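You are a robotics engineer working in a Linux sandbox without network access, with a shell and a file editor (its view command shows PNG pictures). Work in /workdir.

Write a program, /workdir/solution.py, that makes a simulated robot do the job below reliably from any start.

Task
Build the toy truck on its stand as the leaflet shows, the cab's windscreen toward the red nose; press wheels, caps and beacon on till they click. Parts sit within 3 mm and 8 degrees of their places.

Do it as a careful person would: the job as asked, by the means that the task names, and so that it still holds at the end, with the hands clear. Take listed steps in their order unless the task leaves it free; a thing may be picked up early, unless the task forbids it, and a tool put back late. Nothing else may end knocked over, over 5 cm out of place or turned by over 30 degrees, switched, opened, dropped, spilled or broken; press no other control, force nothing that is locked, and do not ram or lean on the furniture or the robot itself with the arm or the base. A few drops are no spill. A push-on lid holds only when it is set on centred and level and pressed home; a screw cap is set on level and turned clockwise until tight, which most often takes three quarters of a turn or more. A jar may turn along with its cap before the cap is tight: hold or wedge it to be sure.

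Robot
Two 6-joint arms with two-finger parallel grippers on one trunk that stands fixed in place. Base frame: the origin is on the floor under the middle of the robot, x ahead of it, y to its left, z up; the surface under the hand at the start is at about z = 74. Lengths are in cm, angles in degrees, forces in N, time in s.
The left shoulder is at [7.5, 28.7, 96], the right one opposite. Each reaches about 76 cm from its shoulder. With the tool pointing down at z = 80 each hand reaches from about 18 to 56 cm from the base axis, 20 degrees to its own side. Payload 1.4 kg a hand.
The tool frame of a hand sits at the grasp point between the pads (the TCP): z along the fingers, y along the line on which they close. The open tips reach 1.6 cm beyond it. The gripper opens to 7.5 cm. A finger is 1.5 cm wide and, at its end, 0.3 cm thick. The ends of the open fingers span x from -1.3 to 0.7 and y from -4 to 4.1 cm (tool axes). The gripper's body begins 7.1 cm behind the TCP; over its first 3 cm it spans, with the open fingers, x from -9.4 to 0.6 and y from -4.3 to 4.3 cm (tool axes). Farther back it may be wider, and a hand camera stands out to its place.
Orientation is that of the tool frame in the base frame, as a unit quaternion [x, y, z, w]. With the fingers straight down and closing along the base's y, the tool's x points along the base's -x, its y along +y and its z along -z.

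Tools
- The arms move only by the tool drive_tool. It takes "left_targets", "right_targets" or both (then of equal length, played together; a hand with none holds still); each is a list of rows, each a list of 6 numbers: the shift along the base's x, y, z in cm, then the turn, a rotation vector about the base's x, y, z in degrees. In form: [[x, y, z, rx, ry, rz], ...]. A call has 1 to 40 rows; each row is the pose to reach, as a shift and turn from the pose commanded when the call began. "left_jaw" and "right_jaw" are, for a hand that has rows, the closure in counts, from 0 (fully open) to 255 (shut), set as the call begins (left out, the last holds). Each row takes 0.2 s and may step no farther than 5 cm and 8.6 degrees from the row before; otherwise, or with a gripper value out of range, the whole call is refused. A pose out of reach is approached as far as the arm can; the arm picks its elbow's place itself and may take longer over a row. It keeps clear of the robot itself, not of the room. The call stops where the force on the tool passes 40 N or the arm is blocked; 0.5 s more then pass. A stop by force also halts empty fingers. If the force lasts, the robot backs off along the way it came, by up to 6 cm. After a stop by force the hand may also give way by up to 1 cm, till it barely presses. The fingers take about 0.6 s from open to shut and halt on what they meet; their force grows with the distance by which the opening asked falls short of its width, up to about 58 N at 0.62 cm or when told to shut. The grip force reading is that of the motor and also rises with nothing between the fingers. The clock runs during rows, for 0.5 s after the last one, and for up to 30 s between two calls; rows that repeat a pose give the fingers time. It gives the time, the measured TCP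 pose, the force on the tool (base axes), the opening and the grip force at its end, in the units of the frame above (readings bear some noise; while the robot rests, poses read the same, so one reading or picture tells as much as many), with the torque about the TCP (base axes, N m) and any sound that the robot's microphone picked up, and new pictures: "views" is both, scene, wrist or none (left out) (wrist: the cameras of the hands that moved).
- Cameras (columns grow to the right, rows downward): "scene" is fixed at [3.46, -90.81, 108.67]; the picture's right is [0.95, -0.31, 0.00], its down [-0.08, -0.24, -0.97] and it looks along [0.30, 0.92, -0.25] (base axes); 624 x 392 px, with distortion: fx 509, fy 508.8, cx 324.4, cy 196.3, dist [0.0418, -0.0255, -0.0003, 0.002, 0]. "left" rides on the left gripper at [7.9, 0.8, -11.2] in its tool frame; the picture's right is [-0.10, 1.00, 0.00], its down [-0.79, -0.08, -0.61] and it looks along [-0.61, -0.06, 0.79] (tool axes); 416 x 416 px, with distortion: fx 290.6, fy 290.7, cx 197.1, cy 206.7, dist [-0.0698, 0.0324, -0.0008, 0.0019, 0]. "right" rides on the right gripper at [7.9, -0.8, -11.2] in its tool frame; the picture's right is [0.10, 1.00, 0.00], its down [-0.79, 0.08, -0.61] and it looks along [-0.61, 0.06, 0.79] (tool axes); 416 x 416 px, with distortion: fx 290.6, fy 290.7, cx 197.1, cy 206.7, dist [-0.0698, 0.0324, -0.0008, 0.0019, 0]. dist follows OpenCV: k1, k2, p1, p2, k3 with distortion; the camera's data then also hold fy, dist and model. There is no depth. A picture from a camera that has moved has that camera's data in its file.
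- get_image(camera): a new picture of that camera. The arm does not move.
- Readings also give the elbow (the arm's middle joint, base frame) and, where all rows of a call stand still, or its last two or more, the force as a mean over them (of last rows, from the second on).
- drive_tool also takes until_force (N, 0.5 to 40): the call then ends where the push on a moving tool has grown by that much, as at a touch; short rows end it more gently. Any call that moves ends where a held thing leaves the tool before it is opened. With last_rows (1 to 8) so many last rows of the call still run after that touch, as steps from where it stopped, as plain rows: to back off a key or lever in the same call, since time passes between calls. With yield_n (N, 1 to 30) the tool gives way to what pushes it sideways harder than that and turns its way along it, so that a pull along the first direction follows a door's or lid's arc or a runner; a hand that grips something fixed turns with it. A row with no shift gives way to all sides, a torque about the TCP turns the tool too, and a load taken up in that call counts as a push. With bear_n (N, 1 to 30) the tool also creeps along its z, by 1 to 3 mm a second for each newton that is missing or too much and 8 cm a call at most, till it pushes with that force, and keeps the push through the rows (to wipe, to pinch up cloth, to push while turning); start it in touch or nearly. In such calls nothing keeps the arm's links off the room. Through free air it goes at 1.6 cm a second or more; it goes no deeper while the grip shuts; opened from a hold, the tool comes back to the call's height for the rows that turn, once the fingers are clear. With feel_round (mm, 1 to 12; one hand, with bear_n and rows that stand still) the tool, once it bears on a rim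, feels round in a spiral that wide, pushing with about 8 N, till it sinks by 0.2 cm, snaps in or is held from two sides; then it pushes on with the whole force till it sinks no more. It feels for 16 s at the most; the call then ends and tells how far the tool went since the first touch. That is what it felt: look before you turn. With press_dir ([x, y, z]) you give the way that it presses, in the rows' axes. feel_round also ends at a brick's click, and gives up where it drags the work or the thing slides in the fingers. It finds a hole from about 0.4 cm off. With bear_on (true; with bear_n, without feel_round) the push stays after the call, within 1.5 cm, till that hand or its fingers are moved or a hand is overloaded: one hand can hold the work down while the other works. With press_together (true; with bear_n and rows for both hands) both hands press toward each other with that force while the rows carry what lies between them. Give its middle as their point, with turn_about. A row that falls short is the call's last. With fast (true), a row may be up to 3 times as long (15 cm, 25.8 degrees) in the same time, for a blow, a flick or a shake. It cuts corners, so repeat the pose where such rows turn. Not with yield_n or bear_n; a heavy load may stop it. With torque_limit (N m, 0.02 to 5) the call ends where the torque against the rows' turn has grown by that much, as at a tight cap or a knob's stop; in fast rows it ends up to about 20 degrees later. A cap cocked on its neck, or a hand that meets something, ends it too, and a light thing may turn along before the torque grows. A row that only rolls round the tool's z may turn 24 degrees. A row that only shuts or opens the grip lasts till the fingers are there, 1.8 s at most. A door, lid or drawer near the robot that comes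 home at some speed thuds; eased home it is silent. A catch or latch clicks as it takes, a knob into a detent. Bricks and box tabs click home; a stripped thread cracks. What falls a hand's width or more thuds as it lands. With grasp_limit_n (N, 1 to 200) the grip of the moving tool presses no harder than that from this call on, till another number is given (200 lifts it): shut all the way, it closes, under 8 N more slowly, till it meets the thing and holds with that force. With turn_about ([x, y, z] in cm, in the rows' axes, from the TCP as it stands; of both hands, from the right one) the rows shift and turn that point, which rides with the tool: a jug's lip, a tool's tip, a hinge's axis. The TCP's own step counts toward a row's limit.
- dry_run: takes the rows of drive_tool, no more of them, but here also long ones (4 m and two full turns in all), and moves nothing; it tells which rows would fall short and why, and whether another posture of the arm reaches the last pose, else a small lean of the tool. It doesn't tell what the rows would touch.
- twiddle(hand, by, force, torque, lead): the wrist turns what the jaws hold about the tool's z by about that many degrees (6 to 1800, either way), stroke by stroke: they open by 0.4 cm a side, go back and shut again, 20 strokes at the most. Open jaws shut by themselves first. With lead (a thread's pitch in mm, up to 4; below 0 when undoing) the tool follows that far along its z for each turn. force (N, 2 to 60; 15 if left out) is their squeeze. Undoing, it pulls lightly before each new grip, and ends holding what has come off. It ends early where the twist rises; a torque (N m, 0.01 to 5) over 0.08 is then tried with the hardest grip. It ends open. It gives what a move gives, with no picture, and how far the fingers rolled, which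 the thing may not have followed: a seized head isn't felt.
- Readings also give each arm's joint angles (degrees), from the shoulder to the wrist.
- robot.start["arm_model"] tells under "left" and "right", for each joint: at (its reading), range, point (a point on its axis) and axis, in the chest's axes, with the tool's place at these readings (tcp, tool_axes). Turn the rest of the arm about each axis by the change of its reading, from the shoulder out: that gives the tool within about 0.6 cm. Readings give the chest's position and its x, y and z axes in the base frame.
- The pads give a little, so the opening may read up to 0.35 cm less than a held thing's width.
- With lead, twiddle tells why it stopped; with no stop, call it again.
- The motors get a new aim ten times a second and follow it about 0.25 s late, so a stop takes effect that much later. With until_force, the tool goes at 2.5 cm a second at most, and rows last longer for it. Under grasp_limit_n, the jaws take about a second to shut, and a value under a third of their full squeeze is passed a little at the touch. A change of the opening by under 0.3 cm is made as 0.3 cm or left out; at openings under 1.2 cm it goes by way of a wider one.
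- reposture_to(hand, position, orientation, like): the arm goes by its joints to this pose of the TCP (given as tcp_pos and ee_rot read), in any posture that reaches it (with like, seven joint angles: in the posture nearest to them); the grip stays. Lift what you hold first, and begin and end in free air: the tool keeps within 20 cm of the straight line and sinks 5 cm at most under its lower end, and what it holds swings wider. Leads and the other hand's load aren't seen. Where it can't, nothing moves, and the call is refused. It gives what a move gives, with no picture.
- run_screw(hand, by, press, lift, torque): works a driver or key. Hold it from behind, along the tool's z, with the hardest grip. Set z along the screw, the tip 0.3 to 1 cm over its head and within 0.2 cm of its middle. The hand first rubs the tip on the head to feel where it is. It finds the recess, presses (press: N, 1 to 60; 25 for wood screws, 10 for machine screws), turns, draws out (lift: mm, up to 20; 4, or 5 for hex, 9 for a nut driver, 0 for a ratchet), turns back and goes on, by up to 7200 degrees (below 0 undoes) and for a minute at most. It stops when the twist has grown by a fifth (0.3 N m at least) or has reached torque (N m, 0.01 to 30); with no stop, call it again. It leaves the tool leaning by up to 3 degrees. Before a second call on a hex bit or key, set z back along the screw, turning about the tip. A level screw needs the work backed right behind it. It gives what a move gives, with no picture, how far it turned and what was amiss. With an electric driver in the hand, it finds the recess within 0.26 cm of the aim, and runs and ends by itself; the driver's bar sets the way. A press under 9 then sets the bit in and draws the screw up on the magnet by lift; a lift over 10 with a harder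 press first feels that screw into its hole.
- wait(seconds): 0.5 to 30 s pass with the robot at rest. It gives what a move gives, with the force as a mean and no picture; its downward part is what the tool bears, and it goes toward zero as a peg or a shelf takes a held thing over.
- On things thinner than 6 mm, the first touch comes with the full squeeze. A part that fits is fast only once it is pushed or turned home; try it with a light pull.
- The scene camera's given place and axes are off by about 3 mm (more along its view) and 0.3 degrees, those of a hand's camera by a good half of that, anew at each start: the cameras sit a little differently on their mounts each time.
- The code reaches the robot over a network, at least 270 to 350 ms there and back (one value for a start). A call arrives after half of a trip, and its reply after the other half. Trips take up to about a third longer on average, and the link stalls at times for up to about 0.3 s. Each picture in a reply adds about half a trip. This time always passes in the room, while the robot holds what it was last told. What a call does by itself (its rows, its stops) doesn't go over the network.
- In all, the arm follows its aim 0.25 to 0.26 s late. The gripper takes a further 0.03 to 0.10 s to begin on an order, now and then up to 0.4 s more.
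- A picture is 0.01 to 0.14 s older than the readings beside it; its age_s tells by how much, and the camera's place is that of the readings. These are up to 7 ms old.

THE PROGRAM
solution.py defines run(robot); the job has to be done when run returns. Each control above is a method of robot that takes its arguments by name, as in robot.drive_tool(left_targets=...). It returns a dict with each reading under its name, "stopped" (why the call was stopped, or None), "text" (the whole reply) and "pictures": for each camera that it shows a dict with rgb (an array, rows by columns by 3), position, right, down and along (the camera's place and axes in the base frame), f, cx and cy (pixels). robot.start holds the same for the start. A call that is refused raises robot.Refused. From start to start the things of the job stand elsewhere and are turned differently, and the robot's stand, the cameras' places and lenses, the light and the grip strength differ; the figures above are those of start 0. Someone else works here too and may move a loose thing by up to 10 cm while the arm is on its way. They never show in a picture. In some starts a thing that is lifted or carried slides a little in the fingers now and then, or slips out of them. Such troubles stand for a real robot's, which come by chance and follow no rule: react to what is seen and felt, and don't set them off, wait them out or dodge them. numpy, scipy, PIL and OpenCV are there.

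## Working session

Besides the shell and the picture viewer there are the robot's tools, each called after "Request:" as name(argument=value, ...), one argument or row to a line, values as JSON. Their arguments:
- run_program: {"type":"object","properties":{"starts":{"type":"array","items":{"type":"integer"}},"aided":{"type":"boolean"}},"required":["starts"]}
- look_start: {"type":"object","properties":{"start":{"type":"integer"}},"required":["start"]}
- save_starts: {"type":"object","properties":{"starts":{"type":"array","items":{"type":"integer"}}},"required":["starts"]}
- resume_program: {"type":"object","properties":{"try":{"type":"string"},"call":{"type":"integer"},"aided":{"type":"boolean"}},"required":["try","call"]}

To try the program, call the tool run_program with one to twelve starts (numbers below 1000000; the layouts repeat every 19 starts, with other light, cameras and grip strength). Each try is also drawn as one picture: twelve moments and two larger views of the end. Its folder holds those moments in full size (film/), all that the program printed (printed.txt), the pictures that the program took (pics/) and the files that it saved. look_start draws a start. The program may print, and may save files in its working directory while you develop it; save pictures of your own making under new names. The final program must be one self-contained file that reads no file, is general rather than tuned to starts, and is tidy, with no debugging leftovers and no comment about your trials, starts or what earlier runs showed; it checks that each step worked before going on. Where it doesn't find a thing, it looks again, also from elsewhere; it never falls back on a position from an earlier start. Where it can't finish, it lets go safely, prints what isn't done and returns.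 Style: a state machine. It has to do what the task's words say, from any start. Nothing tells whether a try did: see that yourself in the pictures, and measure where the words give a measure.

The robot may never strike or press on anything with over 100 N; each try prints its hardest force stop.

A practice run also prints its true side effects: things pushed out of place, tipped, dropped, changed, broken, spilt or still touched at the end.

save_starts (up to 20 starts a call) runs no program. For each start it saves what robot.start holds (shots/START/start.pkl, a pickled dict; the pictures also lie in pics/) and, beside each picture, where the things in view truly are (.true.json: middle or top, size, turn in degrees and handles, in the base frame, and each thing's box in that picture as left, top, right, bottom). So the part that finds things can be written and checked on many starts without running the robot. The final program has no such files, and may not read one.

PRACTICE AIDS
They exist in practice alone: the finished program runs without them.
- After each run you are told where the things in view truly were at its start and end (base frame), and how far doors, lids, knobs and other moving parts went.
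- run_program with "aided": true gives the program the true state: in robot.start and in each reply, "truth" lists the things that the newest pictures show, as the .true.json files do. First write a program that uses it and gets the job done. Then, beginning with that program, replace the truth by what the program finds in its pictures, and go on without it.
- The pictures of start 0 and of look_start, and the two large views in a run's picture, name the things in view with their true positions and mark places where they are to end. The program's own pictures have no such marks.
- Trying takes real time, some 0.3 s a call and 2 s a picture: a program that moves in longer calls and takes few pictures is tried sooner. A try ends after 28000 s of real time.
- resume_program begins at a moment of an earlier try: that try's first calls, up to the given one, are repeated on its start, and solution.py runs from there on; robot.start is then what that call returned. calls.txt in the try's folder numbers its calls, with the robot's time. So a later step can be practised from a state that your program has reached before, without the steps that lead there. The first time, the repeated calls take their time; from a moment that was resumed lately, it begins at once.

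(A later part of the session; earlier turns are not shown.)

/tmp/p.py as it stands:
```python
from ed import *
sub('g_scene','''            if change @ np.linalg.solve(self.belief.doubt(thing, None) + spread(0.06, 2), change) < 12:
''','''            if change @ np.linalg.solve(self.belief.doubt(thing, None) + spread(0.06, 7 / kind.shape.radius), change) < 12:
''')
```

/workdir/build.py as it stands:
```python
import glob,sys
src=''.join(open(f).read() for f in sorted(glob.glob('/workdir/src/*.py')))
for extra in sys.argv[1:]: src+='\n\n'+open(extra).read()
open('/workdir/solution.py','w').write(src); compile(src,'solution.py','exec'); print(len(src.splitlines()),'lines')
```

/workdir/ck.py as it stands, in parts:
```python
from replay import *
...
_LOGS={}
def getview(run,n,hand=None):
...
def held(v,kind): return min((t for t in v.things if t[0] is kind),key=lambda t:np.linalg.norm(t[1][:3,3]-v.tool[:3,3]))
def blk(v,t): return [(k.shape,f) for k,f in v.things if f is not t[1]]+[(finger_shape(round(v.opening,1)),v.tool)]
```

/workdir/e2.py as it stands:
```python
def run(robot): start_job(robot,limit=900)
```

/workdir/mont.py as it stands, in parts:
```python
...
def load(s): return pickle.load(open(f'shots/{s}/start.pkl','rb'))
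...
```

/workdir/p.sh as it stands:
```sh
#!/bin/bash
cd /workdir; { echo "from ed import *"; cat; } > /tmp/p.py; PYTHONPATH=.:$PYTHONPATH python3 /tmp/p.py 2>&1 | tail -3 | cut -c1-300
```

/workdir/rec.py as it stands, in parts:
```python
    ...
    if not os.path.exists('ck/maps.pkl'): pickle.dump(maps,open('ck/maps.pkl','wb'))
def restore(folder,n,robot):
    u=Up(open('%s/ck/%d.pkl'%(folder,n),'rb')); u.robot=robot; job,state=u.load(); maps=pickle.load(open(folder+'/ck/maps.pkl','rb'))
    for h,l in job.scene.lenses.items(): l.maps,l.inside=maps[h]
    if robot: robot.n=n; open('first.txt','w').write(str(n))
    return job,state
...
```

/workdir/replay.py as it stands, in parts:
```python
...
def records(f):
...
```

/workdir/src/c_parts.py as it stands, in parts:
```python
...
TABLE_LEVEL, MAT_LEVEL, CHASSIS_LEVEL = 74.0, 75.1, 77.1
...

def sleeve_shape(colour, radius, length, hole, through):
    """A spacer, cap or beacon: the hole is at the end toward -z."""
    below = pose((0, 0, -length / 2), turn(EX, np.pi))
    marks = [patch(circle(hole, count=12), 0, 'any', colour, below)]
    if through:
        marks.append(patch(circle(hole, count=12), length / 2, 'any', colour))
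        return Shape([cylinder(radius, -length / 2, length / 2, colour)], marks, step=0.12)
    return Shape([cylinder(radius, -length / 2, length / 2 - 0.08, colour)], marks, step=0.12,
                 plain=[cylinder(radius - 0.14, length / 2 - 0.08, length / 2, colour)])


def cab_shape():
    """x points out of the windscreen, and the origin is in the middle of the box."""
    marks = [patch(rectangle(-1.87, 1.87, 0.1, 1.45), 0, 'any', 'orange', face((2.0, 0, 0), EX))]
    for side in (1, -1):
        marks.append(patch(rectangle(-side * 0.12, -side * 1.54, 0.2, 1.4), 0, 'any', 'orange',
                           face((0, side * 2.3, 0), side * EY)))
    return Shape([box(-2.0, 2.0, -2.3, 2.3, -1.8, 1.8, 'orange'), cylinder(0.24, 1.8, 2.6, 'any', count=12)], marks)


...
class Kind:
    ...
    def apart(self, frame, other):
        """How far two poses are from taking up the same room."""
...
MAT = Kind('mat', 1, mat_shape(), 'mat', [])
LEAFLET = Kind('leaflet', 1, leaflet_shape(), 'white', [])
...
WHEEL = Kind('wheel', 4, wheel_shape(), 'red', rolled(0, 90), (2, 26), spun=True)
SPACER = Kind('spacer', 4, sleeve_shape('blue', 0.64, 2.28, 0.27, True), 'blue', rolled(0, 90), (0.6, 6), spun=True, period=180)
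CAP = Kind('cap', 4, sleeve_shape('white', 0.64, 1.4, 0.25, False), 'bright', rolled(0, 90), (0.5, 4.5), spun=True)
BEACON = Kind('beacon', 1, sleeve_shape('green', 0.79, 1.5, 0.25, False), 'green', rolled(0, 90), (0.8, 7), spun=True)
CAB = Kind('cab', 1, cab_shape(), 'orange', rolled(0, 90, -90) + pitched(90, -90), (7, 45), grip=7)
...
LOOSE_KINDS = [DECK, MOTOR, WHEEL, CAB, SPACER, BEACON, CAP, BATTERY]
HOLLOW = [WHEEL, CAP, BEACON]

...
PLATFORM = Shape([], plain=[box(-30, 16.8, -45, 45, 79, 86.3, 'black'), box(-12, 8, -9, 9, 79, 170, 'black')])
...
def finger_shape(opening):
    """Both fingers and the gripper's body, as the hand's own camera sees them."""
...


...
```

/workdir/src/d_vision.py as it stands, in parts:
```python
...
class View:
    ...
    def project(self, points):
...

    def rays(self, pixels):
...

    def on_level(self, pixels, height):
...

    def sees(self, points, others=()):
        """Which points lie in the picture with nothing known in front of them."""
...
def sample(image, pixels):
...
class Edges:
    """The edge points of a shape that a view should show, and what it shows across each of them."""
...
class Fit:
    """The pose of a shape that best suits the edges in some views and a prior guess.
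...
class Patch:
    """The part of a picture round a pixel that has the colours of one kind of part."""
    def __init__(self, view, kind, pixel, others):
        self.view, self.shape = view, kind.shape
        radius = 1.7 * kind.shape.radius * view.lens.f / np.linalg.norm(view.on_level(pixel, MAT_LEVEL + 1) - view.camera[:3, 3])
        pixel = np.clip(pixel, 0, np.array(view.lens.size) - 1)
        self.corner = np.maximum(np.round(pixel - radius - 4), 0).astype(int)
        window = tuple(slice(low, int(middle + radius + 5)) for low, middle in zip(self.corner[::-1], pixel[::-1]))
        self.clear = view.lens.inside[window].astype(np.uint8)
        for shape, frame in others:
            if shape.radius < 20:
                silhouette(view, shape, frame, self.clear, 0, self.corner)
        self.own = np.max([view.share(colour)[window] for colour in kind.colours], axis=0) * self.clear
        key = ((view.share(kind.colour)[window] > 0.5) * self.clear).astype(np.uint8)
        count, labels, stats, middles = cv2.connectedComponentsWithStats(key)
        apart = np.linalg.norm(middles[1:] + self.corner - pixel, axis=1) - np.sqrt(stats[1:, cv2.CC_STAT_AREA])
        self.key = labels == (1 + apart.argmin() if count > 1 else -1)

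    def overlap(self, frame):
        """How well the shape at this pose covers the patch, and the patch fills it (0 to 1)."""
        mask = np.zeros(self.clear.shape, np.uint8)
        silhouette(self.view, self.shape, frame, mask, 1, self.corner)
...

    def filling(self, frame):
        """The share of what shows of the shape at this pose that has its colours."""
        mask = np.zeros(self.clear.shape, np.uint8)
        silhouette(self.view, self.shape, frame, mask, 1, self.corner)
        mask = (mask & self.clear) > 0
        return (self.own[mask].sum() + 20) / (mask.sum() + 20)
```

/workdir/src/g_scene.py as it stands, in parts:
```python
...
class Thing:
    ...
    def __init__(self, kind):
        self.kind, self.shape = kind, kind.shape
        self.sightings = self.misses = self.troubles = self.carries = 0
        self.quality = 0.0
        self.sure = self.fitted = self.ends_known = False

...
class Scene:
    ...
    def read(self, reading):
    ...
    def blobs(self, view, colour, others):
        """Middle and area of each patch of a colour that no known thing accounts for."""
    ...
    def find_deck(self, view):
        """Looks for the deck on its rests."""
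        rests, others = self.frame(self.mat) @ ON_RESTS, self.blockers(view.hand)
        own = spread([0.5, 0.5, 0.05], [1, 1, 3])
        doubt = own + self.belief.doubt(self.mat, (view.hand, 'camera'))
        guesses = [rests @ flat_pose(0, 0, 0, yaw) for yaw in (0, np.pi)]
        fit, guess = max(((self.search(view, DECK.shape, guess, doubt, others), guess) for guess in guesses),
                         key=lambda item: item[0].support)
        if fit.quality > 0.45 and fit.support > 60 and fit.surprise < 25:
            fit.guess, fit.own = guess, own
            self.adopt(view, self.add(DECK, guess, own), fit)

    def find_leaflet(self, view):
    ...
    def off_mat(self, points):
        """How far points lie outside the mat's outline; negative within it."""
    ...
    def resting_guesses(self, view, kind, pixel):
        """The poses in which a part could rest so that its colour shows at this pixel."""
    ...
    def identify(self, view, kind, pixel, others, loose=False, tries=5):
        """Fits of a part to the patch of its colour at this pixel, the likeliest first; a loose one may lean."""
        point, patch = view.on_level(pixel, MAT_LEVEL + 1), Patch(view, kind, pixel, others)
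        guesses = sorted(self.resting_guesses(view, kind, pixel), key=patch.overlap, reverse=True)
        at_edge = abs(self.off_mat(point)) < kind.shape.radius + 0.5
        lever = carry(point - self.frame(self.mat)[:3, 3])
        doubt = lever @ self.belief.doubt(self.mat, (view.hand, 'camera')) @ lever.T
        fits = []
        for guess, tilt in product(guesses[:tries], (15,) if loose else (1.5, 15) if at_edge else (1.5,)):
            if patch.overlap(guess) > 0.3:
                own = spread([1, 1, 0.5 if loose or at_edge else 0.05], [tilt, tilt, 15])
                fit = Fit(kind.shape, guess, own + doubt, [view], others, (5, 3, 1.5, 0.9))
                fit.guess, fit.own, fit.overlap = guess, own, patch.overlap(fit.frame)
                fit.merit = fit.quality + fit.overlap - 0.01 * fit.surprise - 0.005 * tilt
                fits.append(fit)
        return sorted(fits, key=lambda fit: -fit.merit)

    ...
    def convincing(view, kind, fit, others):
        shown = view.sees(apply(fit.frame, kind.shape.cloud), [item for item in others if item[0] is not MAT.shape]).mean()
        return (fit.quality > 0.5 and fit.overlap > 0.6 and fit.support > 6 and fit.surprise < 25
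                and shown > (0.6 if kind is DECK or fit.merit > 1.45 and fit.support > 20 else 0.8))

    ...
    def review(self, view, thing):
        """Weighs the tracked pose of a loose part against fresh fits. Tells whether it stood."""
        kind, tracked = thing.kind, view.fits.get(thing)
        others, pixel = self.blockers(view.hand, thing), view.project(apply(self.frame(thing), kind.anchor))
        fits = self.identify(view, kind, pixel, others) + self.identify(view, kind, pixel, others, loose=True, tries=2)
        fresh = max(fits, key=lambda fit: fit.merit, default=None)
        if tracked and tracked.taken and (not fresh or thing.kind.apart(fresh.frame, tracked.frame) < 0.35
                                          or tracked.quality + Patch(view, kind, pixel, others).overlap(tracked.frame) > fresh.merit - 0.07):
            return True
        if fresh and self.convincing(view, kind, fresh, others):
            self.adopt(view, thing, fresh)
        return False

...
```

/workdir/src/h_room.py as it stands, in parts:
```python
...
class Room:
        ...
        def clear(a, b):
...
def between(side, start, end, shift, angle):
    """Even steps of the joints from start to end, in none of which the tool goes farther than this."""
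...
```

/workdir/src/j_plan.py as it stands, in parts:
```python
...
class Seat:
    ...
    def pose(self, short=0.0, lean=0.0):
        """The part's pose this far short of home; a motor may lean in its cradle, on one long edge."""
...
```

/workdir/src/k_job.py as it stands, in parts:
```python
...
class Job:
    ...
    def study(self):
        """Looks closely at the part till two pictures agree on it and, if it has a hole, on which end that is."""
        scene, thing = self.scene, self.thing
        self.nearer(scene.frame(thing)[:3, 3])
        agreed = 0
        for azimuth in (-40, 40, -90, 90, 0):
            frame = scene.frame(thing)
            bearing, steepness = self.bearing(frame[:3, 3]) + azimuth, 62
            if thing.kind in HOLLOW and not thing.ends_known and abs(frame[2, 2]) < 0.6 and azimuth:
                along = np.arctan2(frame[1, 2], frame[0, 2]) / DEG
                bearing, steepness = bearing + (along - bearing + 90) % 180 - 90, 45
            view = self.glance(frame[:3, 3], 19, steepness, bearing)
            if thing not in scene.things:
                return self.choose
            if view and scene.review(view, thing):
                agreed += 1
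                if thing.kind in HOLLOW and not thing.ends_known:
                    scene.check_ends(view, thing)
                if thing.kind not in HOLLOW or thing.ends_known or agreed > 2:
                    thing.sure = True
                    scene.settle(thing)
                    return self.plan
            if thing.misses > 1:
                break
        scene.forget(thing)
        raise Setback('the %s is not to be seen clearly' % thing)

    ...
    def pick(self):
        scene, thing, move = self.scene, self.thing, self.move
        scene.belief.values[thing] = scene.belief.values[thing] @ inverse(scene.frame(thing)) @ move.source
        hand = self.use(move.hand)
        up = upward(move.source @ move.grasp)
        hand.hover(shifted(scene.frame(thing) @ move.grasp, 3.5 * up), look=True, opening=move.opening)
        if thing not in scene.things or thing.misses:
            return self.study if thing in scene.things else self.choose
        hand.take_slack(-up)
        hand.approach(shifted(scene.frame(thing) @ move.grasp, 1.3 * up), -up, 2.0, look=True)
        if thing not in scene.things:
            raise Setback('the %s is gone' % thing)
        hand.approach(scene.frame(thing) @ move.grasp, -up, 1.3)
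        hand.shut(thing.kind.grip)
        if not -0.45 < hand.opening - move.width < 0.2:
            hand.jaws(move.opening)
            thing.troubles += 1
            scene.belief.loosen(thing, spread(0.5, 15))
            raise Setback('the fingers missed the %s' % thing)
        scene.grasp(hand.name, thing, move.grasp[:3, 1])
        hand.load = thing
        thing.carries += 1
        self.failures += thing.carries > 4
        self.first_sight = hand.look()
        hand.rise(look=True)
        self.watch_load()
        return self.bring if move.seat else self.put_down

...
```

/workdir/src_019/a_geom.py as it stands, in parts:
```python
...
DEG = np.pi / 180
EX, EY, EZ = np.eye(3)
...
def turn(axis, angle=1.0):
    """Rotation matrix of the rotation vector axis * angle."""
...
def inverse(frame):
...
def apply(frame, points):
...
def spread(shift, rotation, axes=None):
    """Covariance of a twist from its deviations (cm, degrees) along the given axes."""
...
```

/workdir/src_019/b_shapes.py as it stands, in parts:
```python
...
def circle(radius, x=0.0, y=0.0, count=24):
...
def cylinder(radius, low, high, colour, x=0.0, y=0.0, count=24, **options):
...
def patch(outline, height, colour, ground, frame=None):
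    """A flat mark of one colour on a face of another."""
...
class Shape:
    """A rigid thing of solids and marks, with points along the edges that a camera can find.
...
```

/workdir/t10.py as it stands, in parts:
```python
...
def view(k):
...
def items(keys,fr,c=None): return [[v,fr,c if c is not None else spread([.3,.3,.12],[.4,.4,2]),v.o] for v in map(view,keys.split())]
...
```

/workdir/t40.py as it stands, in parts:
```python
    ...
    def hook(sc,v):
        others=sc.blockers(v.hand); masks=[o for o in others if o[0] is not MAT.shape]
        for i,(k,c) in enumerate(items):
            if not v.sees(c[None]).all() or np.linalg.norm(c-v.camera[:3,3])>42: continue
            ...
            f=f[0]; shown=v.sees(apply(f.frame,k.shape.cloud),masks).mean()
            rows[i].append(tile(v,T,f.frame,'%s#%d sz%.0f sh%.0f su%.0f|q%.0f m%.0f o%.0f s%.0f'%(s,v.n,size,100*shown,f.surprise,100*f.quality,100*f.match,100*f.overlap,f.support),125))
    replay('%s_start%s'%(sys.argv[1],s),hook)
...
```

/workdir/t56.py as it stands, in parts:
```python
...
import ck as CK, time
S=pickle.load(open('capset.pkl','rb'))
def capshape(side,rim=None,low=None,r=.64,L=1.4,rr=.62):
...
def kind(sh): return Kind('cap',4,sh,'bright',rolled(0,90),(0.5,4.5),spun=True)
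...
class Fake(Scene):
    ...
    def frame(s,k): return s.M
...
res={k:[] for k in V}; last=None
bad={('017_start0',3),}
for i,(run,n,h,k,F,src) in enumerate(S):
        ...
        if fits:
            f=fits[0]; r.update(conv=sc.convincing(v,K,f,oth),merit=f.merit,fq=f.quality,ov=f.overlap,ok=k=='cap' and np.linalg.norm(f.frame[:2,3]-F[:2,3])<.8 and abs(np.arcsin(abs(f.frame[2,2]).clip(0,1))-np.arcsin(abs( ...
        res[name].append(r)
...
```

```bash
cd /workdir; export OMP_NUM_THREADS=1 OPENBLAS_NUM_THREADS=1; cat > t57.py <<'E'
# dumps all candidate fits with features for caps
from ck import *
import ck as CK, time
exec(open('t56.py').read().split("V=eval")[0]); exec('class Fake'+open('t56.py').read().split("class Fake")[1].split('res={')[0])
V=eval(sys.argv[1]); step=int(sys.argv[2])
def normals(shape,eye,rays):
    start=shape.planes[:,:3]@eye+shape.planes[:,3]; rate=rays@shape.planes[:,:3].T
    n=len(shape.solids[0].planes); start,rate=start[:n],rate[:,:n]
    cross=-start/np.where(np.abs(rate)<1e-9,1e-9,rate); ent=np.where(rate<0,cross,0); hit=ent.max(1)<np.where(rate>=0,cross,999).min(1)
    return np.c_[hit,shape.planes[ent.argmax(1),:3]*hit[:,None]]
BODY=Shape([cylinder(.64,-.7,.68,'white')])
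def shading(v,F,pixel,d,rad=1.35):
    w=int(rad*v.lens.f/d); gx,gy=np.meshgrid(np.arange(-w,w+1),np.arange(-w,w+1)); px=np.stack([gx,gy],-1)+np.round(pixel)
    B=inverse(F); X=normals(BODY,apply(B,v.camera[:3,3]),v.rays(px.reshape(-1,2))@B[:3,:3].T); X[:,1:]=X[:,1:]@F[:3,:3].T
    X=cv2.GaussianBlur(X.reshape(*gx.shape,4).astype(np.float32),(0,0),.8).reshape(-1,4); keep=(np.hypot(gx,gy)<=w).ravel()
    rgb=sample(v.rgb,px).reshape(-1,3); out=[]
    for Y in (rgb,np.sqrt(rgb.clip(0)),np.c_[rgb.mean(1),4*(rgb[:,0]-rgb[:,1])]):
        A=np.c_[np.ones(len(X)),X][keep]; Y=Y[keep]; c=np.linalg.solve(A.T@A+np.diag([0,0,1,1,1])*.01*X[:,0].sum()+1e-6*np.eye(5),A.T@Y); out.append(1-((Y-A@c)**2).sum()/((Y-Y.mean(0))**2).sum())
    return out+[c[4,0]/(abs(c[:,0]).sum())]
res=[]; last=None
for i,(run,n,h,k,F,src) in enumerate(S):
    if i%step: continue
    if run!=last: CK._LOGS.clear(); last=run
    v=getview(run,n,h); sc=Fake(v)
    oth=[(q.shape,f) for q,f in v.things if np.linalg.norm(f[:3,3]-F[:3,3])>1.3 and not(k=='battery' and q is CAP and np.linalg.norm(f[:3,3]-F[:3,3])<3)]+[(finger_shape(round(v.opening,1)),v.tool),(PLATFORM,np.eye(4))]
    p=v.project(F[:3,3]); d=np.linalg.norm(F[:3,3]-v.camera[:3,3])
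    bl=[b for b in sc.blobs(v,'bright',[o for o in oth if o[0] is not MAT.shape]) if np.linalg.norm(b[0]-p)*d/290<(1.1 if k=='cap' else 1.5)]
    size=bl[0][1]*(d/290)**2 if bl else 0; px=bl[0][0] if bl else p
    r=dict(i=i,k=k,src=src,size=size,up=abs(F[2,2])>.9,edge=abs(sc.off_mat(F[:3,3]))<1.45,table=F[2,3]<75.2,d=d,run=run,n=n,h=h,F=F,c={})
    for name,K in V.items():
        r['c'][name]=[]
        for f in sc.identify(v,K,px,oth,tries=7):
            ok=k=='cap' and np.linalg.norm(v.project(f.frame[:3,3])-p)*d/290<.6 and abs(np.arcsin(abs(f.frame[2,2]).clip(0,1))-np.arcsin(abs(F[2,2]).clip(0,1)))<18*DEG
            r['c'][name].append(dict(ok=ok,q=f.quality,m=f.match,ov=f.overlap,s=f.surprise,sup=f.support,loose=f.own[3,3]>(5*DEG)**2,up=abs(f.frame[2,2]),sh=shading(v,f.frame,(px+v.project(f.frame[:3,3]))/2 if 0 else px,d),F=f.frame))
    res.append(r)
pickle.dump(res,open('/tmp/capres.pkl','wb'))
E
time python3 t57.py "dict(v0=CAP,v1=kind(capshape('white',('white','any'))),v2=kind(capshape('grey',('white','any'))))" 1; cat > t58.py <<'E'
import pickle,numpy as np
R=pickle.load(open('/tmp/capres.pkl','rb'))
M=[r for r in R if r['k']=='cap' and (r['size']>.3)]
G=(('mat',[r for r in M if r['up'] and not r['edge'] and not r['table']]),('table',[r for r in M if r['up'] and not r['edge'] and r['table']]),('edge',[r for r in M if r['up'] and r['edge']]),('lying',[r for r in M if not r['up']]))
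base=lambda c:-.01*c['s']-.07*c['loose']
rules={'any':lambda c:c['ok'],'old':lambda c:c['q']+c['ov']+base(c),'sh0':lambda c:c['sh'][0]+.3*base(c),'sh1':lambda c:c['sh'][1]+.3*base(c),'sh2':lambda c:c['sh'][2]+.3*base(c),'q+sh0':lambda c:c['q']+2*c['sh'][0]+base(c),'q+ov+sh0':lambda c:c['q']+c['ov']+2*c['sh'][0]+base(c),'m+sh0':lambda c:c['m']+2*c['sh'][0]+base(c),'q+m':lambda c:c['m']+c['q']+base(c)}
if __name__=='__main__':
  print([(l,len(X)) for l,X in G])
  for v in R[0]['c']:
    print(v,' | '.join(n+' '+str([int(sum(max(r['c'][v],key=f)['ok'] for r in X if r['c'][v])) for l,X in G]) for n,f in rules.items()))
E
python3 t58.py
```

```text
[('mat', 377), ('table', 47), ('edge', 131), ('lying', 58)]
v0 any [371, 31, 90, 47] | old [318, 26, 64, 44] | sh0 [362, 28, 85, 47] | sh1 [361, 28, 85, 47] | sh2 [364, 28, 85, 47] | q+sh0 [365, 28, 71, 47] | q+ov+sh0 [364, 27, 72, 47] | m+sh0 [366, 30, 73, 47] | q+m [331, 30, 66, 46]
v1 any [369, 31, 90, 47] | old [341, 24, 64, 42] | sh0 [367, 28, 88, 47] | sh1 [367, 29, 87, 47] | sh2 [367, 28, 88, 47] | q+sh0 [366, 30, 73, 47] | q+ov+sh0 [367, 29, 70, 47] | m+sh0 [367, 28, 77, 47] | q+m [362, 29, 66, 43]
v2 any [368, 33, 91, 47] | old [337, 27, 73, 42] | sh0 [366, 30, 91, 47] | sh1 [366, 31, 91, 47] | sh2 [366, 30, 89, 47] | q+sh0 [366, 30, 79, 46] | q+ov+sh0 [365, 30, 80, 46] | m+sh0 [368, 30, 82, 46] | q+m [362, 30, 76, 42]
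real	4m30.479s
user	4m27.463s
sys	0m1.764s
```

```bash
cd /workdir; cat > /tmp/a.py <<'E'
from t58 import *
from collections import Counter
np.set_printoptions(precision=2,suppress=True)
for v in ('v1','v2'):
    print(v,Counter((r['run'][1:].replace('_start','_'),tuple(r['F'][:2,3].round().astype(int).tolist()),r['src'],'none' if not r['c'][v] else 'bad') for r in M if not any(c['ok'] for c in r['c'][v])).most_common(14))
    f=rules['sh0']; best=[(r,max(r['c'][v],key=f)) for r in R if r['c'][v]]
    for lab,X in (('ok up',[c for r,c in best if c['ok'] and r['up']]),('ok lying',[c for r,c in best if c['ok'] and not r['up']]),('battery',[c for r,c in best if r['k']=='battery'])):
        print('  ',lab,len(X),*[(k,np.percentile([c[k] if k!='sh' else c[k][0] for c in X],[2,10,50,90]).round(2).tolist()) for k in ('sh','q','m','ov')])
print(np.percentile([r['size'] for r in R if r['k']=='cap' and r['src']=='T'],[5,10,15,25,50,95]),np.percentile([r['size'] for r in R if r['k']=='battery'],[5,10,15,25,50,95]))
E
PYTHONPATH=. python3 /tmp/a.py
```

```text
v1 [(('17_0', (56, -10), 'T', 'none'), 9), (('17_0', (36, -38), 'M', 'bad'), 8), (('19_11', (47, -27), 'M', 'bad'), 7), (('19_17', (37, -39), 'M', 'bad'), 7), (('19_10', (38, -43), 'M', 'bad'), 6), (('17_12', (34, -36), 'T', 'bad'), 4), (('17_3', (44, -31), 'T', 'bad'), 4), (('17_18', (42, -44), 'T', 'bad'), 3), (('19_17', (37, -39), 'M', 'none'), 3), (('19_3', (44, -31), 'T', 'bad'), 3), (('17_9', (54, -12), 'T', 'bad'), 2), (('19_11', (33, 4), 'T', 'bad'), 2), (('19_11', (42, -29), 'M', 'bad'), 2), (('19_4', (33, -46), 'M', 'none'), 2)]
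   ok up 488 ('sh', [0.67, 0.87, 0.94, 0.96]) ('q', [0.22, 0.41, 0.6, 0.74]) ('m', [0.51, 0.77, 0.9, 0.97]) ('ov', [0.49, 0.55, 0.76, 0.93])
   ok lying 53 ('sh', [0.75, 0.82, 0.92, 0.96]) ('q', [0.21, 0.32, 0.48, 0.64]) ('m', [0.41, 0.58, 0.75, 0.91]) ('ov', [0.37, 0.57, 0.9, 0.95])
   battery 113 ('sh', [0.15, 0.24, 0.41, 0.64]) ('q', [0.08, 0.14, 0.23, 0.35]) ('m', [0.18, 0.27, 0.41, 0.59]) ('ov', [0.33, 0.47, 0.64, 0.82])
v2 [(('17_0', (56, -10), 'T', 'none'), 7), (('19_17', (37, -39), 'M', 'bad'), 7), (('17_0', (36, -38), 'M', 'bad'), 6), (('19_10', (38, -43), 'M', 'bad'), 6), (('19_11', (47, -27), 'M', 'bad'), 6), (('17_3', (44, -31), 'T', 'bad'), 5), (('17_12', (34, -36), 'T', 'bad'), 4), (('19_3', (44, -31), 'T', 'bad'), 4), (('17_0', (56, -10), 'T', 'bad'), 3), (('17_18', (42, -44), 'T', 'bad'), 3), (('19_11', (42, -29), 'M', 'bad'), 3), (('19_17', (37, -39), 'M', 'none'), 3), (('17_9', (54, -12), 'T', 'bad'), 2), (('19_11', (58, -12), 'T', 'bad'), 2)]
   ok up 496 ('sh', [0.67, 0.87, 0.94, 0.96]) ('q', [0.25, 0.42, 0.63, 0.77]) ('m', [0.55, 0.77, 0.91, 0.97]) ('ov', [0.71, 0.8, 0.91, 0.98])
   ok lying 54 ('sh', [0.77, 0.82, 0.9, 0.96]) ('q', [0.17, 0.28, 0.43, 0.57]) ('m', [0.36, 0.62, 0.73, 0.9]) ('ov', [0.39, 0.49, 0.93, 0.98])
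   battery 113 ('sh', [0.15, 0.24, 0.41, 0.64]) ('q', [0.06, 0.12, 0.19, 0.26]) ('m', [0.19, 0.26, 0.38, 0.59]) ('ov', [0.33, 0.48, 0.66, 0.86])
[0.   0.54 1.1  1.42 1.82 3.23] [1.53 1.97 2.07 3.   3.98 8.16]
```

```bash
cd /workdir; export OMP_NUM_THREADS=1 OPENBLAS_NUM_THREADS=1; cat > t59.py <<'E'
from ck import *
import ck as CK
exec(open('t56.py').read().split("V=eval")[0])
V=dict(v0=CAP.shape,v1=capshape('white',('white','any')),v2=capshape('grey',('white','any'))); R={k:[] for k in V}
for run in '019_start1 019_start2 019_start3 019_start11 019_start17 019_start10 019_start15'.split():
    CK._LOGS.clear()
    for s in records('runs/'+run+'/seen.pkl'):
        if s[5]<1.45 and s[5]>.8 and any(k=='cap' and np.linalg.norm(f[:3,3]-s[4][:3,3])<1.7 for k,f,_ in s[6]):
            v=getview(run,s[0],s[1]); t=held(v,CAP)
            for k,sh in V.items():
                f=Fit(sh,t[1],spread(.05,2),[v],blk(v,t),(3,1.5,.9)); R[k].append((f.quality,f.match,f.support,np.linalg.norm(v.project(f.frame[:3,3])-v.project(t[1][:3,3]))))
for k in R: print(k,len(R[k]),np.percentile(R[k],[5,25,50,90],axis=0).T.round(2).tolist())
E
python3 t59.py
```

```text
v0 224 [[0.06, 0.16, 0.26, 0.46], [0.38, 0.6, 0.74, 0.94], [0.81, 2.87, 5.19, 11.24], [0.02, 0.07, 0.13, 0.48]]
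v1 224 [[0.1, 0.18, 0.32, 0.47], [0.48, 0.65, 0.76, 0.93], [2.55, 6.07, 11.01, 20.85], [0.03, 0.09, 0.16, 0.78]]
v2 224 [[0.15, 0.21, 0.33, 0.5], [0.51, 0.66, 0.77, 0.93], [4.01, 6.87, 11.36, 19.23], [0.05, 0.1, 0.17, 0.79]]
```

```bash
cd /workdir; export OMP_NUM_THREADS=1 OPENBLAS_NUM_THREADS=1; ./p.sh <<'E'
between('c_parts','def sleeve_shape(','def cab_shape','''def sleeve_shape(colour, radius, length, hole, top=None):
    """A spacer or, with a bevelled top of some colour, a cap or beacon: the hole is at the end toward -z."""
    below = pose((0, 0, -length / 2), turn(EX, np.pi))
    marks = [patch(circle(hole, count=12), 0, 'any', colour, below)]
    if not top:
        marks.append(patch(circle(hole, count=12), length / 2, 'any', colour))
        return Shape([cylinder(radius, -length / 2, length / 2, colour)], marks, step=0.12)
    marks.append(patch(circle(radius - 0.02), length / 2 - 0.06, top, 'any'))
    return Shape([cylinder(radius, -length / 2, length / 2 - 0.08, colour)], marks, step=0.12,
                 plain=[cylinder(radius - 0.14, length / 2 - 0.08, length / 2, top)])


''')
sub('c_parts',"sleeve_shape('blue', 0.64, 2.28, 0.27, True)","sleeve_shape('blue', 0.64, 2.28, 0.27)")
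sub('c_parts',"sleeve_shape('white', 0.64, 1.4, 0.25, False)","sleeve_shape('grey', 0.64, 1.4, 0.25, 'white')")
sub('c_parts',"sleeve_shape('green', 0.79, 1.5, 0.25, False)","sleeve_shape('green', 0.79, 1.5, 0.25, 'green')")
sub('c_parts',"HOLLOW = [WHEEL, CAP, BEACON]","HOLLOW, SLEEVES = [WHEEL, CAP, BEACON], [SPACER, CAP, BEACON]")
sub('d_vision','''        self.view, self.shape = view, kind.shape
        radius =''','''        self.view, self.kind, self.shape = view, kind, kind.shape
        radius =''')
sub('d_vision','''        self.key = labels == (1 + apart.argmin() if count > 1 else -1)
''','''        self.key = labels == (1 + apart.argmin() if count > 1 else -1)
        self.pixels = np.moveaxis(np.mgrid[:self.clear.shape[0], :self.clear.shape[1]][::-1], 0, -1) + self.corner
        self.near = (np.linalg.norm(self.pixels - pixel, axis=-1) < 0.84 * radius) & (self.clear > 0)
        self.rgb = view.rgb[window]
''')
sub('d_vision','''    def filling(self, frame):''','''    def shading(self, frame):
        """The share of the variation round the pixel that a softly lit sleeve at this pose explains."""
        back, planes = inverse(frame), self.shape.solids[0].planes
        eye, rays = apply(back, self.view.camera[:3, 3]), self.view.rays(self.pixels) @ back[:3, :3].T
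        rates = rays @ planes[:, :3].T
        crossings = -(planes[:, :3] @ eye + planes[:, 3]) / np.where(np.abs(rates) < 1e-9, 1e-9, rates)
        entries = np.where(rates < 0, crossings, 0)
        depths = entries.max(axis=-1, keepdims=True)
        hit = depths < np.where(rates >= 0, crossings, 999).min(axis=-1, keepdims=True)
        hole = np.linalg.norm((eye + depths * rays)[..., :2], axis=-1) < 0.26
        terms = hit * np.dstack([hit, planes[entries.argmax(axis=-1), :3], hole])
        terms, rgb = cv2.GaussianBlur(terms.astype(np.float32), (0, 0), 0.8)[self.near], self.rgb[self.near]
        if len(rgb) < 50:
            return 0.0
        terms, rgb = terms - terms.mean(axis=0), rgb - rgb.mean(axis=0)
        damping = np.diag([1, *[1 + 0.01 * hit.sum()] * 3, 1])
        rest = rgb - terms @ np.linalg.solve(terms.T @ terms + damping, terms.T @ rgb)
        return 1 - (rest ** 2).sum() / ((rgb ** 2).sum() + 1)

    def rate(self, fit):
        """Gives a fit its merit. A small sleeve's outline says little about how it lies, so its shading counts too."""
        fit.overlap = self.overlap(fit.frame)
        fit.bonus = self.shading(fit.frame) - 0.85 if self.kind in SLEEVES else 0
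        fit.merit = fit.quality + fit.overlap + 5 * fit.bonus
        return fit.merit

    def filling(self, frame):''')
sub('g_scene','''        guesses = sorted(self.resting_guesses(view, kind, pixel), key=patch.overlap, reverse=True)
''','''        guesses = sorted(self.resting_guesses(view, kind, pixel),
                         key=lambda guess: -patch.overlap(guess) - (kind in SLEEVES and guess[2, 2] > 0.99))
''')
sub('g_scene','''                fit.guess, fit.own, fit.overlap = guess, own, patch.overlap(fit.frame)
                fit.merit = fit.quality + fit.overlap - 0.01 * fit.surprise - 0.005 * tilt
''','''                fit.guess, fit.own = guess, own
                fit.merit = patch.rate(fit) - 0.01 * fit.surprise - 0.005 * tilt * (1 + (kind in SLEEVES))
''')
sub('g_scene','''        return (fit.quality > 0.5 and fit.overlap > 0.6''','''        return (fit.quality + 2 * fit.bonus > 0.5 and fit.overlap > 0.6''')
sub('g_scene','''or tracked.quality + Patch(view, kind, pixel, others).overlap(tracked.frame) > fresh.merit - 0.07):''','''or Patch(view, kind, pixel, others).rate(tracked) > fresh.merit - 0.07):''')
sub('k_job','''        if thing not in scene.things or thing.misses:
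            return self.study if thing in scene.things else self.choose
''','''        if thing not in scene.things:
            return self.choose
        thing.doubted = thing.misses > 0 and not thing.doubted
        if thing.doubted:
            return self.study
''')
sub('g_scene','self.sure = self.fitted = self.ends_known = False','self.sure = self.fitted = self.ends_known = self.doubted = False')
E
python3 build.py rec.py e2.py; sed -i "s/^def restore(folder,n,robot):/Thing.doubted=False\ndef restore(folder,n,robot):/" rec.py; sed -i "s/r.update(conv=sc.convincing(v,K,f,oth),/r.update(conv=sc.convincing(v,K,f,oth),b=f.bonus,/; s/np.linalg.norm(f.frame\[:2,3\]-F\[:2,3\])<.8/np.linalg.norm(v.project(f.frame[:3,3])-p)*d\/290<.6/" t56.py; time python3 t56.py "dict(v0=CAP)" 1
```

```text
3028 lines
v0 track q [0.44 0.48 0.6  0.67] m [0.76 0.8  0.86 0.92] taken 0.98 blob 0.90
    up mat    n 377  right 371 (conv 357)  wrong conv   1
    up table  n  47  right  34 (conv  24)  wrong conv   4
    up edge   n 131  right 126 (conv 110)  wrong conv   4
    lying     n  58  right  47 (conv  26)  wrong conv   0
    battery   n 113  right   0 (conv   0)  wrong conv   0
real	2m20.571s
user	2m15.526s
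sys	0m2.755s
```

```bash
cd /workdir; export OMP_NUM_THREADS=1 OPENBLAS_NUM_THREADS=1; ./p.sh <<'E'
sub('g_scene','''        return (fit.quality + 2 * fit.bonus > 0.5 and fit.overlap > 0.6''','''        edges = max(fit.quality, fit.match - 0.25) + 2 * fit.bonus if kind in SLEEVES else fit.quality
        return (edges > 0.5 and fit.overlap > 0.6''')
E
python3 build.py rec.py e2.py; cat > t60.py <<'E'
from ck import *
import ck as CK
S=pickle.load(open('capset.pkl','rb')); exec('class Fake'+open('t56.py').read().split("class Fake")[1].split('res={')[0]); tiles=[]
for run,n,h,k,F,src in S:
    if k=='cap' and abs(F[2,2])<.9 and src=='T':
        v=getview(run,n,h); sc=Fake(v); oth=[(q.shape,f) for q,f in v.things if np.linalg.norm(f[:3,3]-F[:3,3])>1.3]+[(finger_shape(round(v.opening,1)),v.tool),(PLATFORM,np.eye(4))]
        p=v.project(F[:3,3]); d=np.linalg.norm(F[:3,3]-v.camera[:3,3])
        bl=[b for b in sc.blobs(v,'bright',[o for o in oth if o[0] is not MAT.shape]) if np.linalg.norm(b[0]-p)*d/290<1.1]
        fits=sc.identify(v,CAP,bl[0][0] if bl else p,oth)+sc.identify(v,CAP,bl[0][0] if bl else p,oth,True,2); f=max(fits,key=lambda f:f.merit,default=None)
        if f and sc.convincing(v,CAP,f,oth) and run!='017_start0': continue
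        w=int(2.4*290/d); c=cv2.resize(cv2.getRectSubPix(v.rgb,(2*w,2*w),tuple(map(float,p))),(140,140),interpolation=cv2.INTER_CUBIC).clip(0,255).astype(np.uint8)
        if f:
            for q in Edges(v,CAP.shape,f.frame,0,oth).pixels: cv2.circle(c,tuple(((q-p)*70/w+70).astype(int).tolist()),0,(255,0,255) if not sc.convincing(v,CAP,f,oth) else (0,255,255))
            cv2.putText(c,'q%.0f m%.0f o%.0f s%.0f'%(100*f.quality,100*f.match,100*f.overlap,100*f.bonus+85),(0,135),0,.38,(255,255,0))
        cv2.putText(c,'%s#%d %s'%(run[1:3]+run[9:],n,'B' if bl else ''),(0,10),0,.38,(255,255,0)); tiles.append(c)
while len(tiles)%10: tiles.append(0*tiles[0])
cv2.imwrite('v/a.png',np.vstack([np.hstack(tiles[i:i+10]) for i in range(0,len(tiles),10)])[...,::-1])
E
python3 t60.py
```

```text
3030 lines
```

View /workdir/v/a.png

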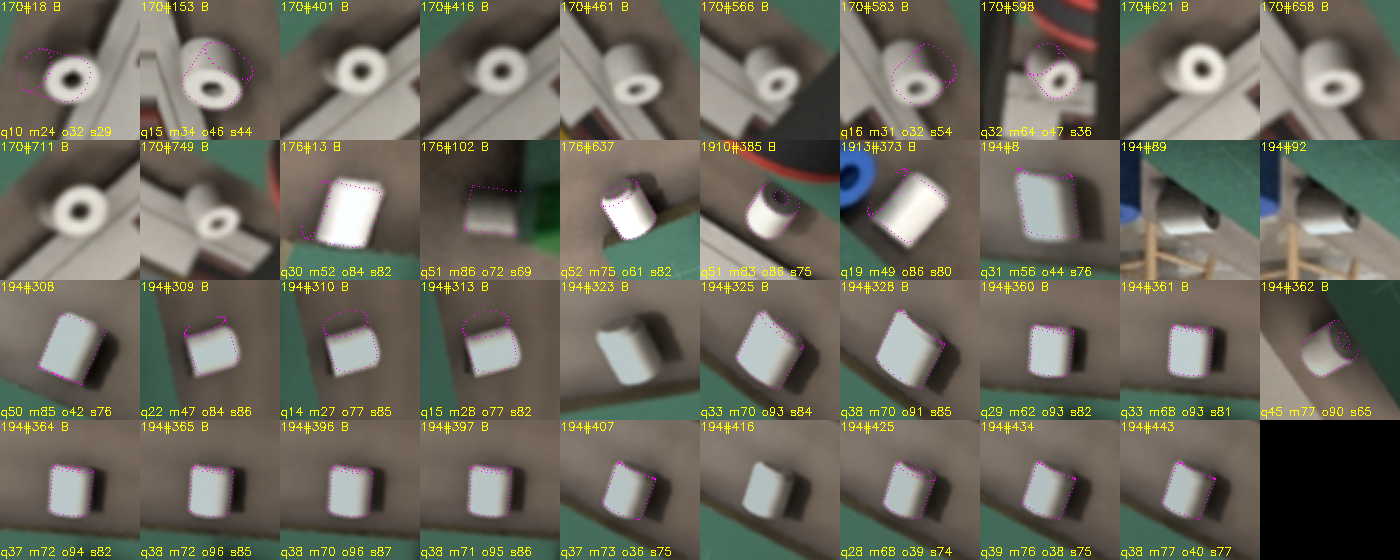

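```bash
cd /workdir; export OMP_NUM_THREADS=1 OPENBLAS_NUM_THREADS=1; ./p.sh <<'E'
sub('d_vision','''            if shape.radius < 20:
''','''            if shape.radius < 20 or shape is LEAFLET.shape and kind.colour == 'bright':
''')
E
python3 build.py rec.py e2.py; cat > t61.py <<'E'
# all sleeve candidates in some views, with their scores
from ck import *
import ck as CK
exec('class Fake'+open('t56.py').read().split("class Fake")[1].split('res={')[0]); out=[]
for run,a,b,st in [x.split(':') for x in sys.argv[1:]]:
    run=run.replace('_','_start'); CK._LOGS.clear()
    for s in [s for s in records('runs/'+run+'/seen.pkl') if int(a)<=s[0]<=int(b)][::int(st)]:
        v=getview(run,s[0],s[1]); sc=Fake(v)
        oth=[(q.shape,f) for q,f in v.things if q not in SLEEVES or f[2,3]>77.5]+[(finger_shape(round(v.opening,1)),v.tool),(PLATFORM,np.eye(4))]
        for K in SLEEVES:
            for px,area in sc.blobs(v,K.colour,[o for o in oth if o[0] is not MAT.shape]):
                p=v.on_level(px,MAT_LEVEL+1); d=np.linalg.norm(p-v.camera[:3,3]); size=area*(d/290)**2
                if d>42 or sc.off_mat(p)>15 or not K.sizes[0]<size<K.sizes[1]: continue
                fits=sc.identify(v,K,px,oth)
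                if fits:
                    f=fits[0]; w=int(2.2*290/d); c=cv2.resize(cv2.getRectSubPix(v.rgb,(2*w,2*w),tuple(map(float,px))),(70,70),interpolation=cv2.INTER_CUBIC).clip(0,255).astype(np.uint8)
                    shown=v.sees(apply(f.frame,K.shape.cloud),[o for o in oth if o[0] is not MAT.shape]).mean()
                    out.append(dict(k=K.name,q=f.quality,m=f.match,o=f.overlap,s=f.bonus+.85,sup=f.support,shown=shown,c=c,conv=sc.convincing(v,K,f,oth),run=run,n=s[0]))
pickle.dump(out,open('/tmp/cand.pkl','wb')); print(len(out))
E
time python3 t61.py 019_7:3:45:2 019_7:425:470:3 019_4:3:45:2 019_11:3:45:2 019_11:496:570:4 019_10:3:45:2 019_13:3:45:2 019_13:300:400:4 019_16:380:460:3 017_6:3:45:2 017_0:3:45:2 019_8:380:470:3 019_15:3:45:2
cat > t62.py <<'E'
import pickle,numpy as np,cv2
O=[o for o in pickle.load(open('/tmp/cand.pkl','rb')) if o['o']>.6 and o['sup']>6 and o['shown']>.8]; rows=[]
for k in ('cap','spacer','beacon'):
    e=lambda o:max(o['q'],o['m']-.25)+2*(o['s']-.85)
    X=sorted([o for o in O if o['k']==k and e(o)>-.1],key=e); print(k,len(X),np.percentile([e(o) for o in X],[5,10,25,50]).round(2)); T=[]
    for o in X[:42 if k!='beacon' else 21]:
        c=o['c'].copy(); cv2.putText(c,'%.0f s%.0f'%(100*e(o),100*o['s']),(0,9),0,.36,(255,255,0)); T.append(c)
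    while len(T)%21: T.append(0*T[0])
    rows+=[np.hstack(T[i:i+21]) for i in range(0,len(T),21)]
cv2.imwrite('v/a.png',np.vstack(rows)[...,::-1])
E
python3 t62.py
```

```text
3030 lines
540
cap 138 [0.14 0.4  0.69 0.82]
spacer 85 [0.03 0.06 0.64 0.81]
beacon 37 [-0.06  0.06  0.14  0.69]
real	1m1.762s
user	1m0.383s
sys	0m0.707s
```

View /workdir/v/a.png

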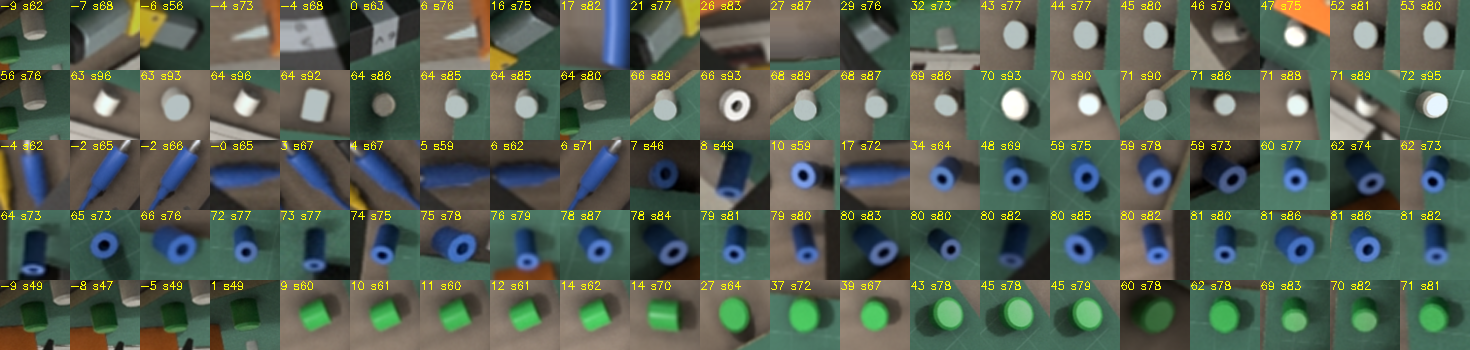

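```bash
cd /workdir; export OMP_NUM_THREADS=1 OPENBLAS_NUM_THREADS=1; ./p.sh <<'E'
sub('d_vision','''        self.rgb = view.rgb[window]
''','''        self.rgb = np.dstack([view.rgb[window], self.own * (0 if kind.colour == 'bright' else 200)])
''')
E
python3 build.py rec.py e2.py; python3 t61.py 019_7:3:45:2 019_7:425:470:3 019_4:3:45:2 019_11:3:45:2 019_11:496:570:4 019_10:3:45:2 019_13:3:45:2 019_13:300:400:4 019_16:380:460:3 017_6:3:45:2 017_0:3:45:2 019_8:380:470:3 019_15:3:45:2; sed -i "s/for k in ('cap','spacer','beacon')/for k in ('spacer','beacon')/; s/X\[:42 if k!='beacon' else 21\]/X[:21]/" t62.py; python3 t62.py
```

```text
3030 lines
540
spacer 89 [0.06 0.2  0.85 0.95]
beacon 37 [0.45 0.49 0.6  0.76]
```

View /workdir/v/a.png

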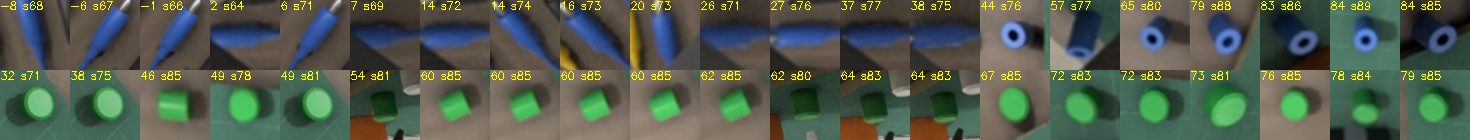

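```bash
cd /workdir; export OMP_NUM_THREADS=1 OPENBLAS_NUM_THREADS=1; ./p.sh <<'E'
sub('g_scene','''        edges = max(fit.quality, fit.match - 0.25) + 2 * fit.bonus if kind in SLEEVES else fit.quality
        return (edges > 0.5 and''','''        edges = max(fit.quality, fit.match - 0.25) + 2 * fit.bonus if kind in SLEEVES else fit.quality
        return (edges > (0.35 if kind in (CAP, BEACON) else 0.5) and''')
E
python3 build.py rec.py e2.py; python3 dry.py bad 2 3 | cut -c1-300
```

```text
3030 lines
== start 3 seed 2 [38.   1.5] cpu 61 moves 29 calls 426 rows 3909 bad 0
!slow plan 19
```

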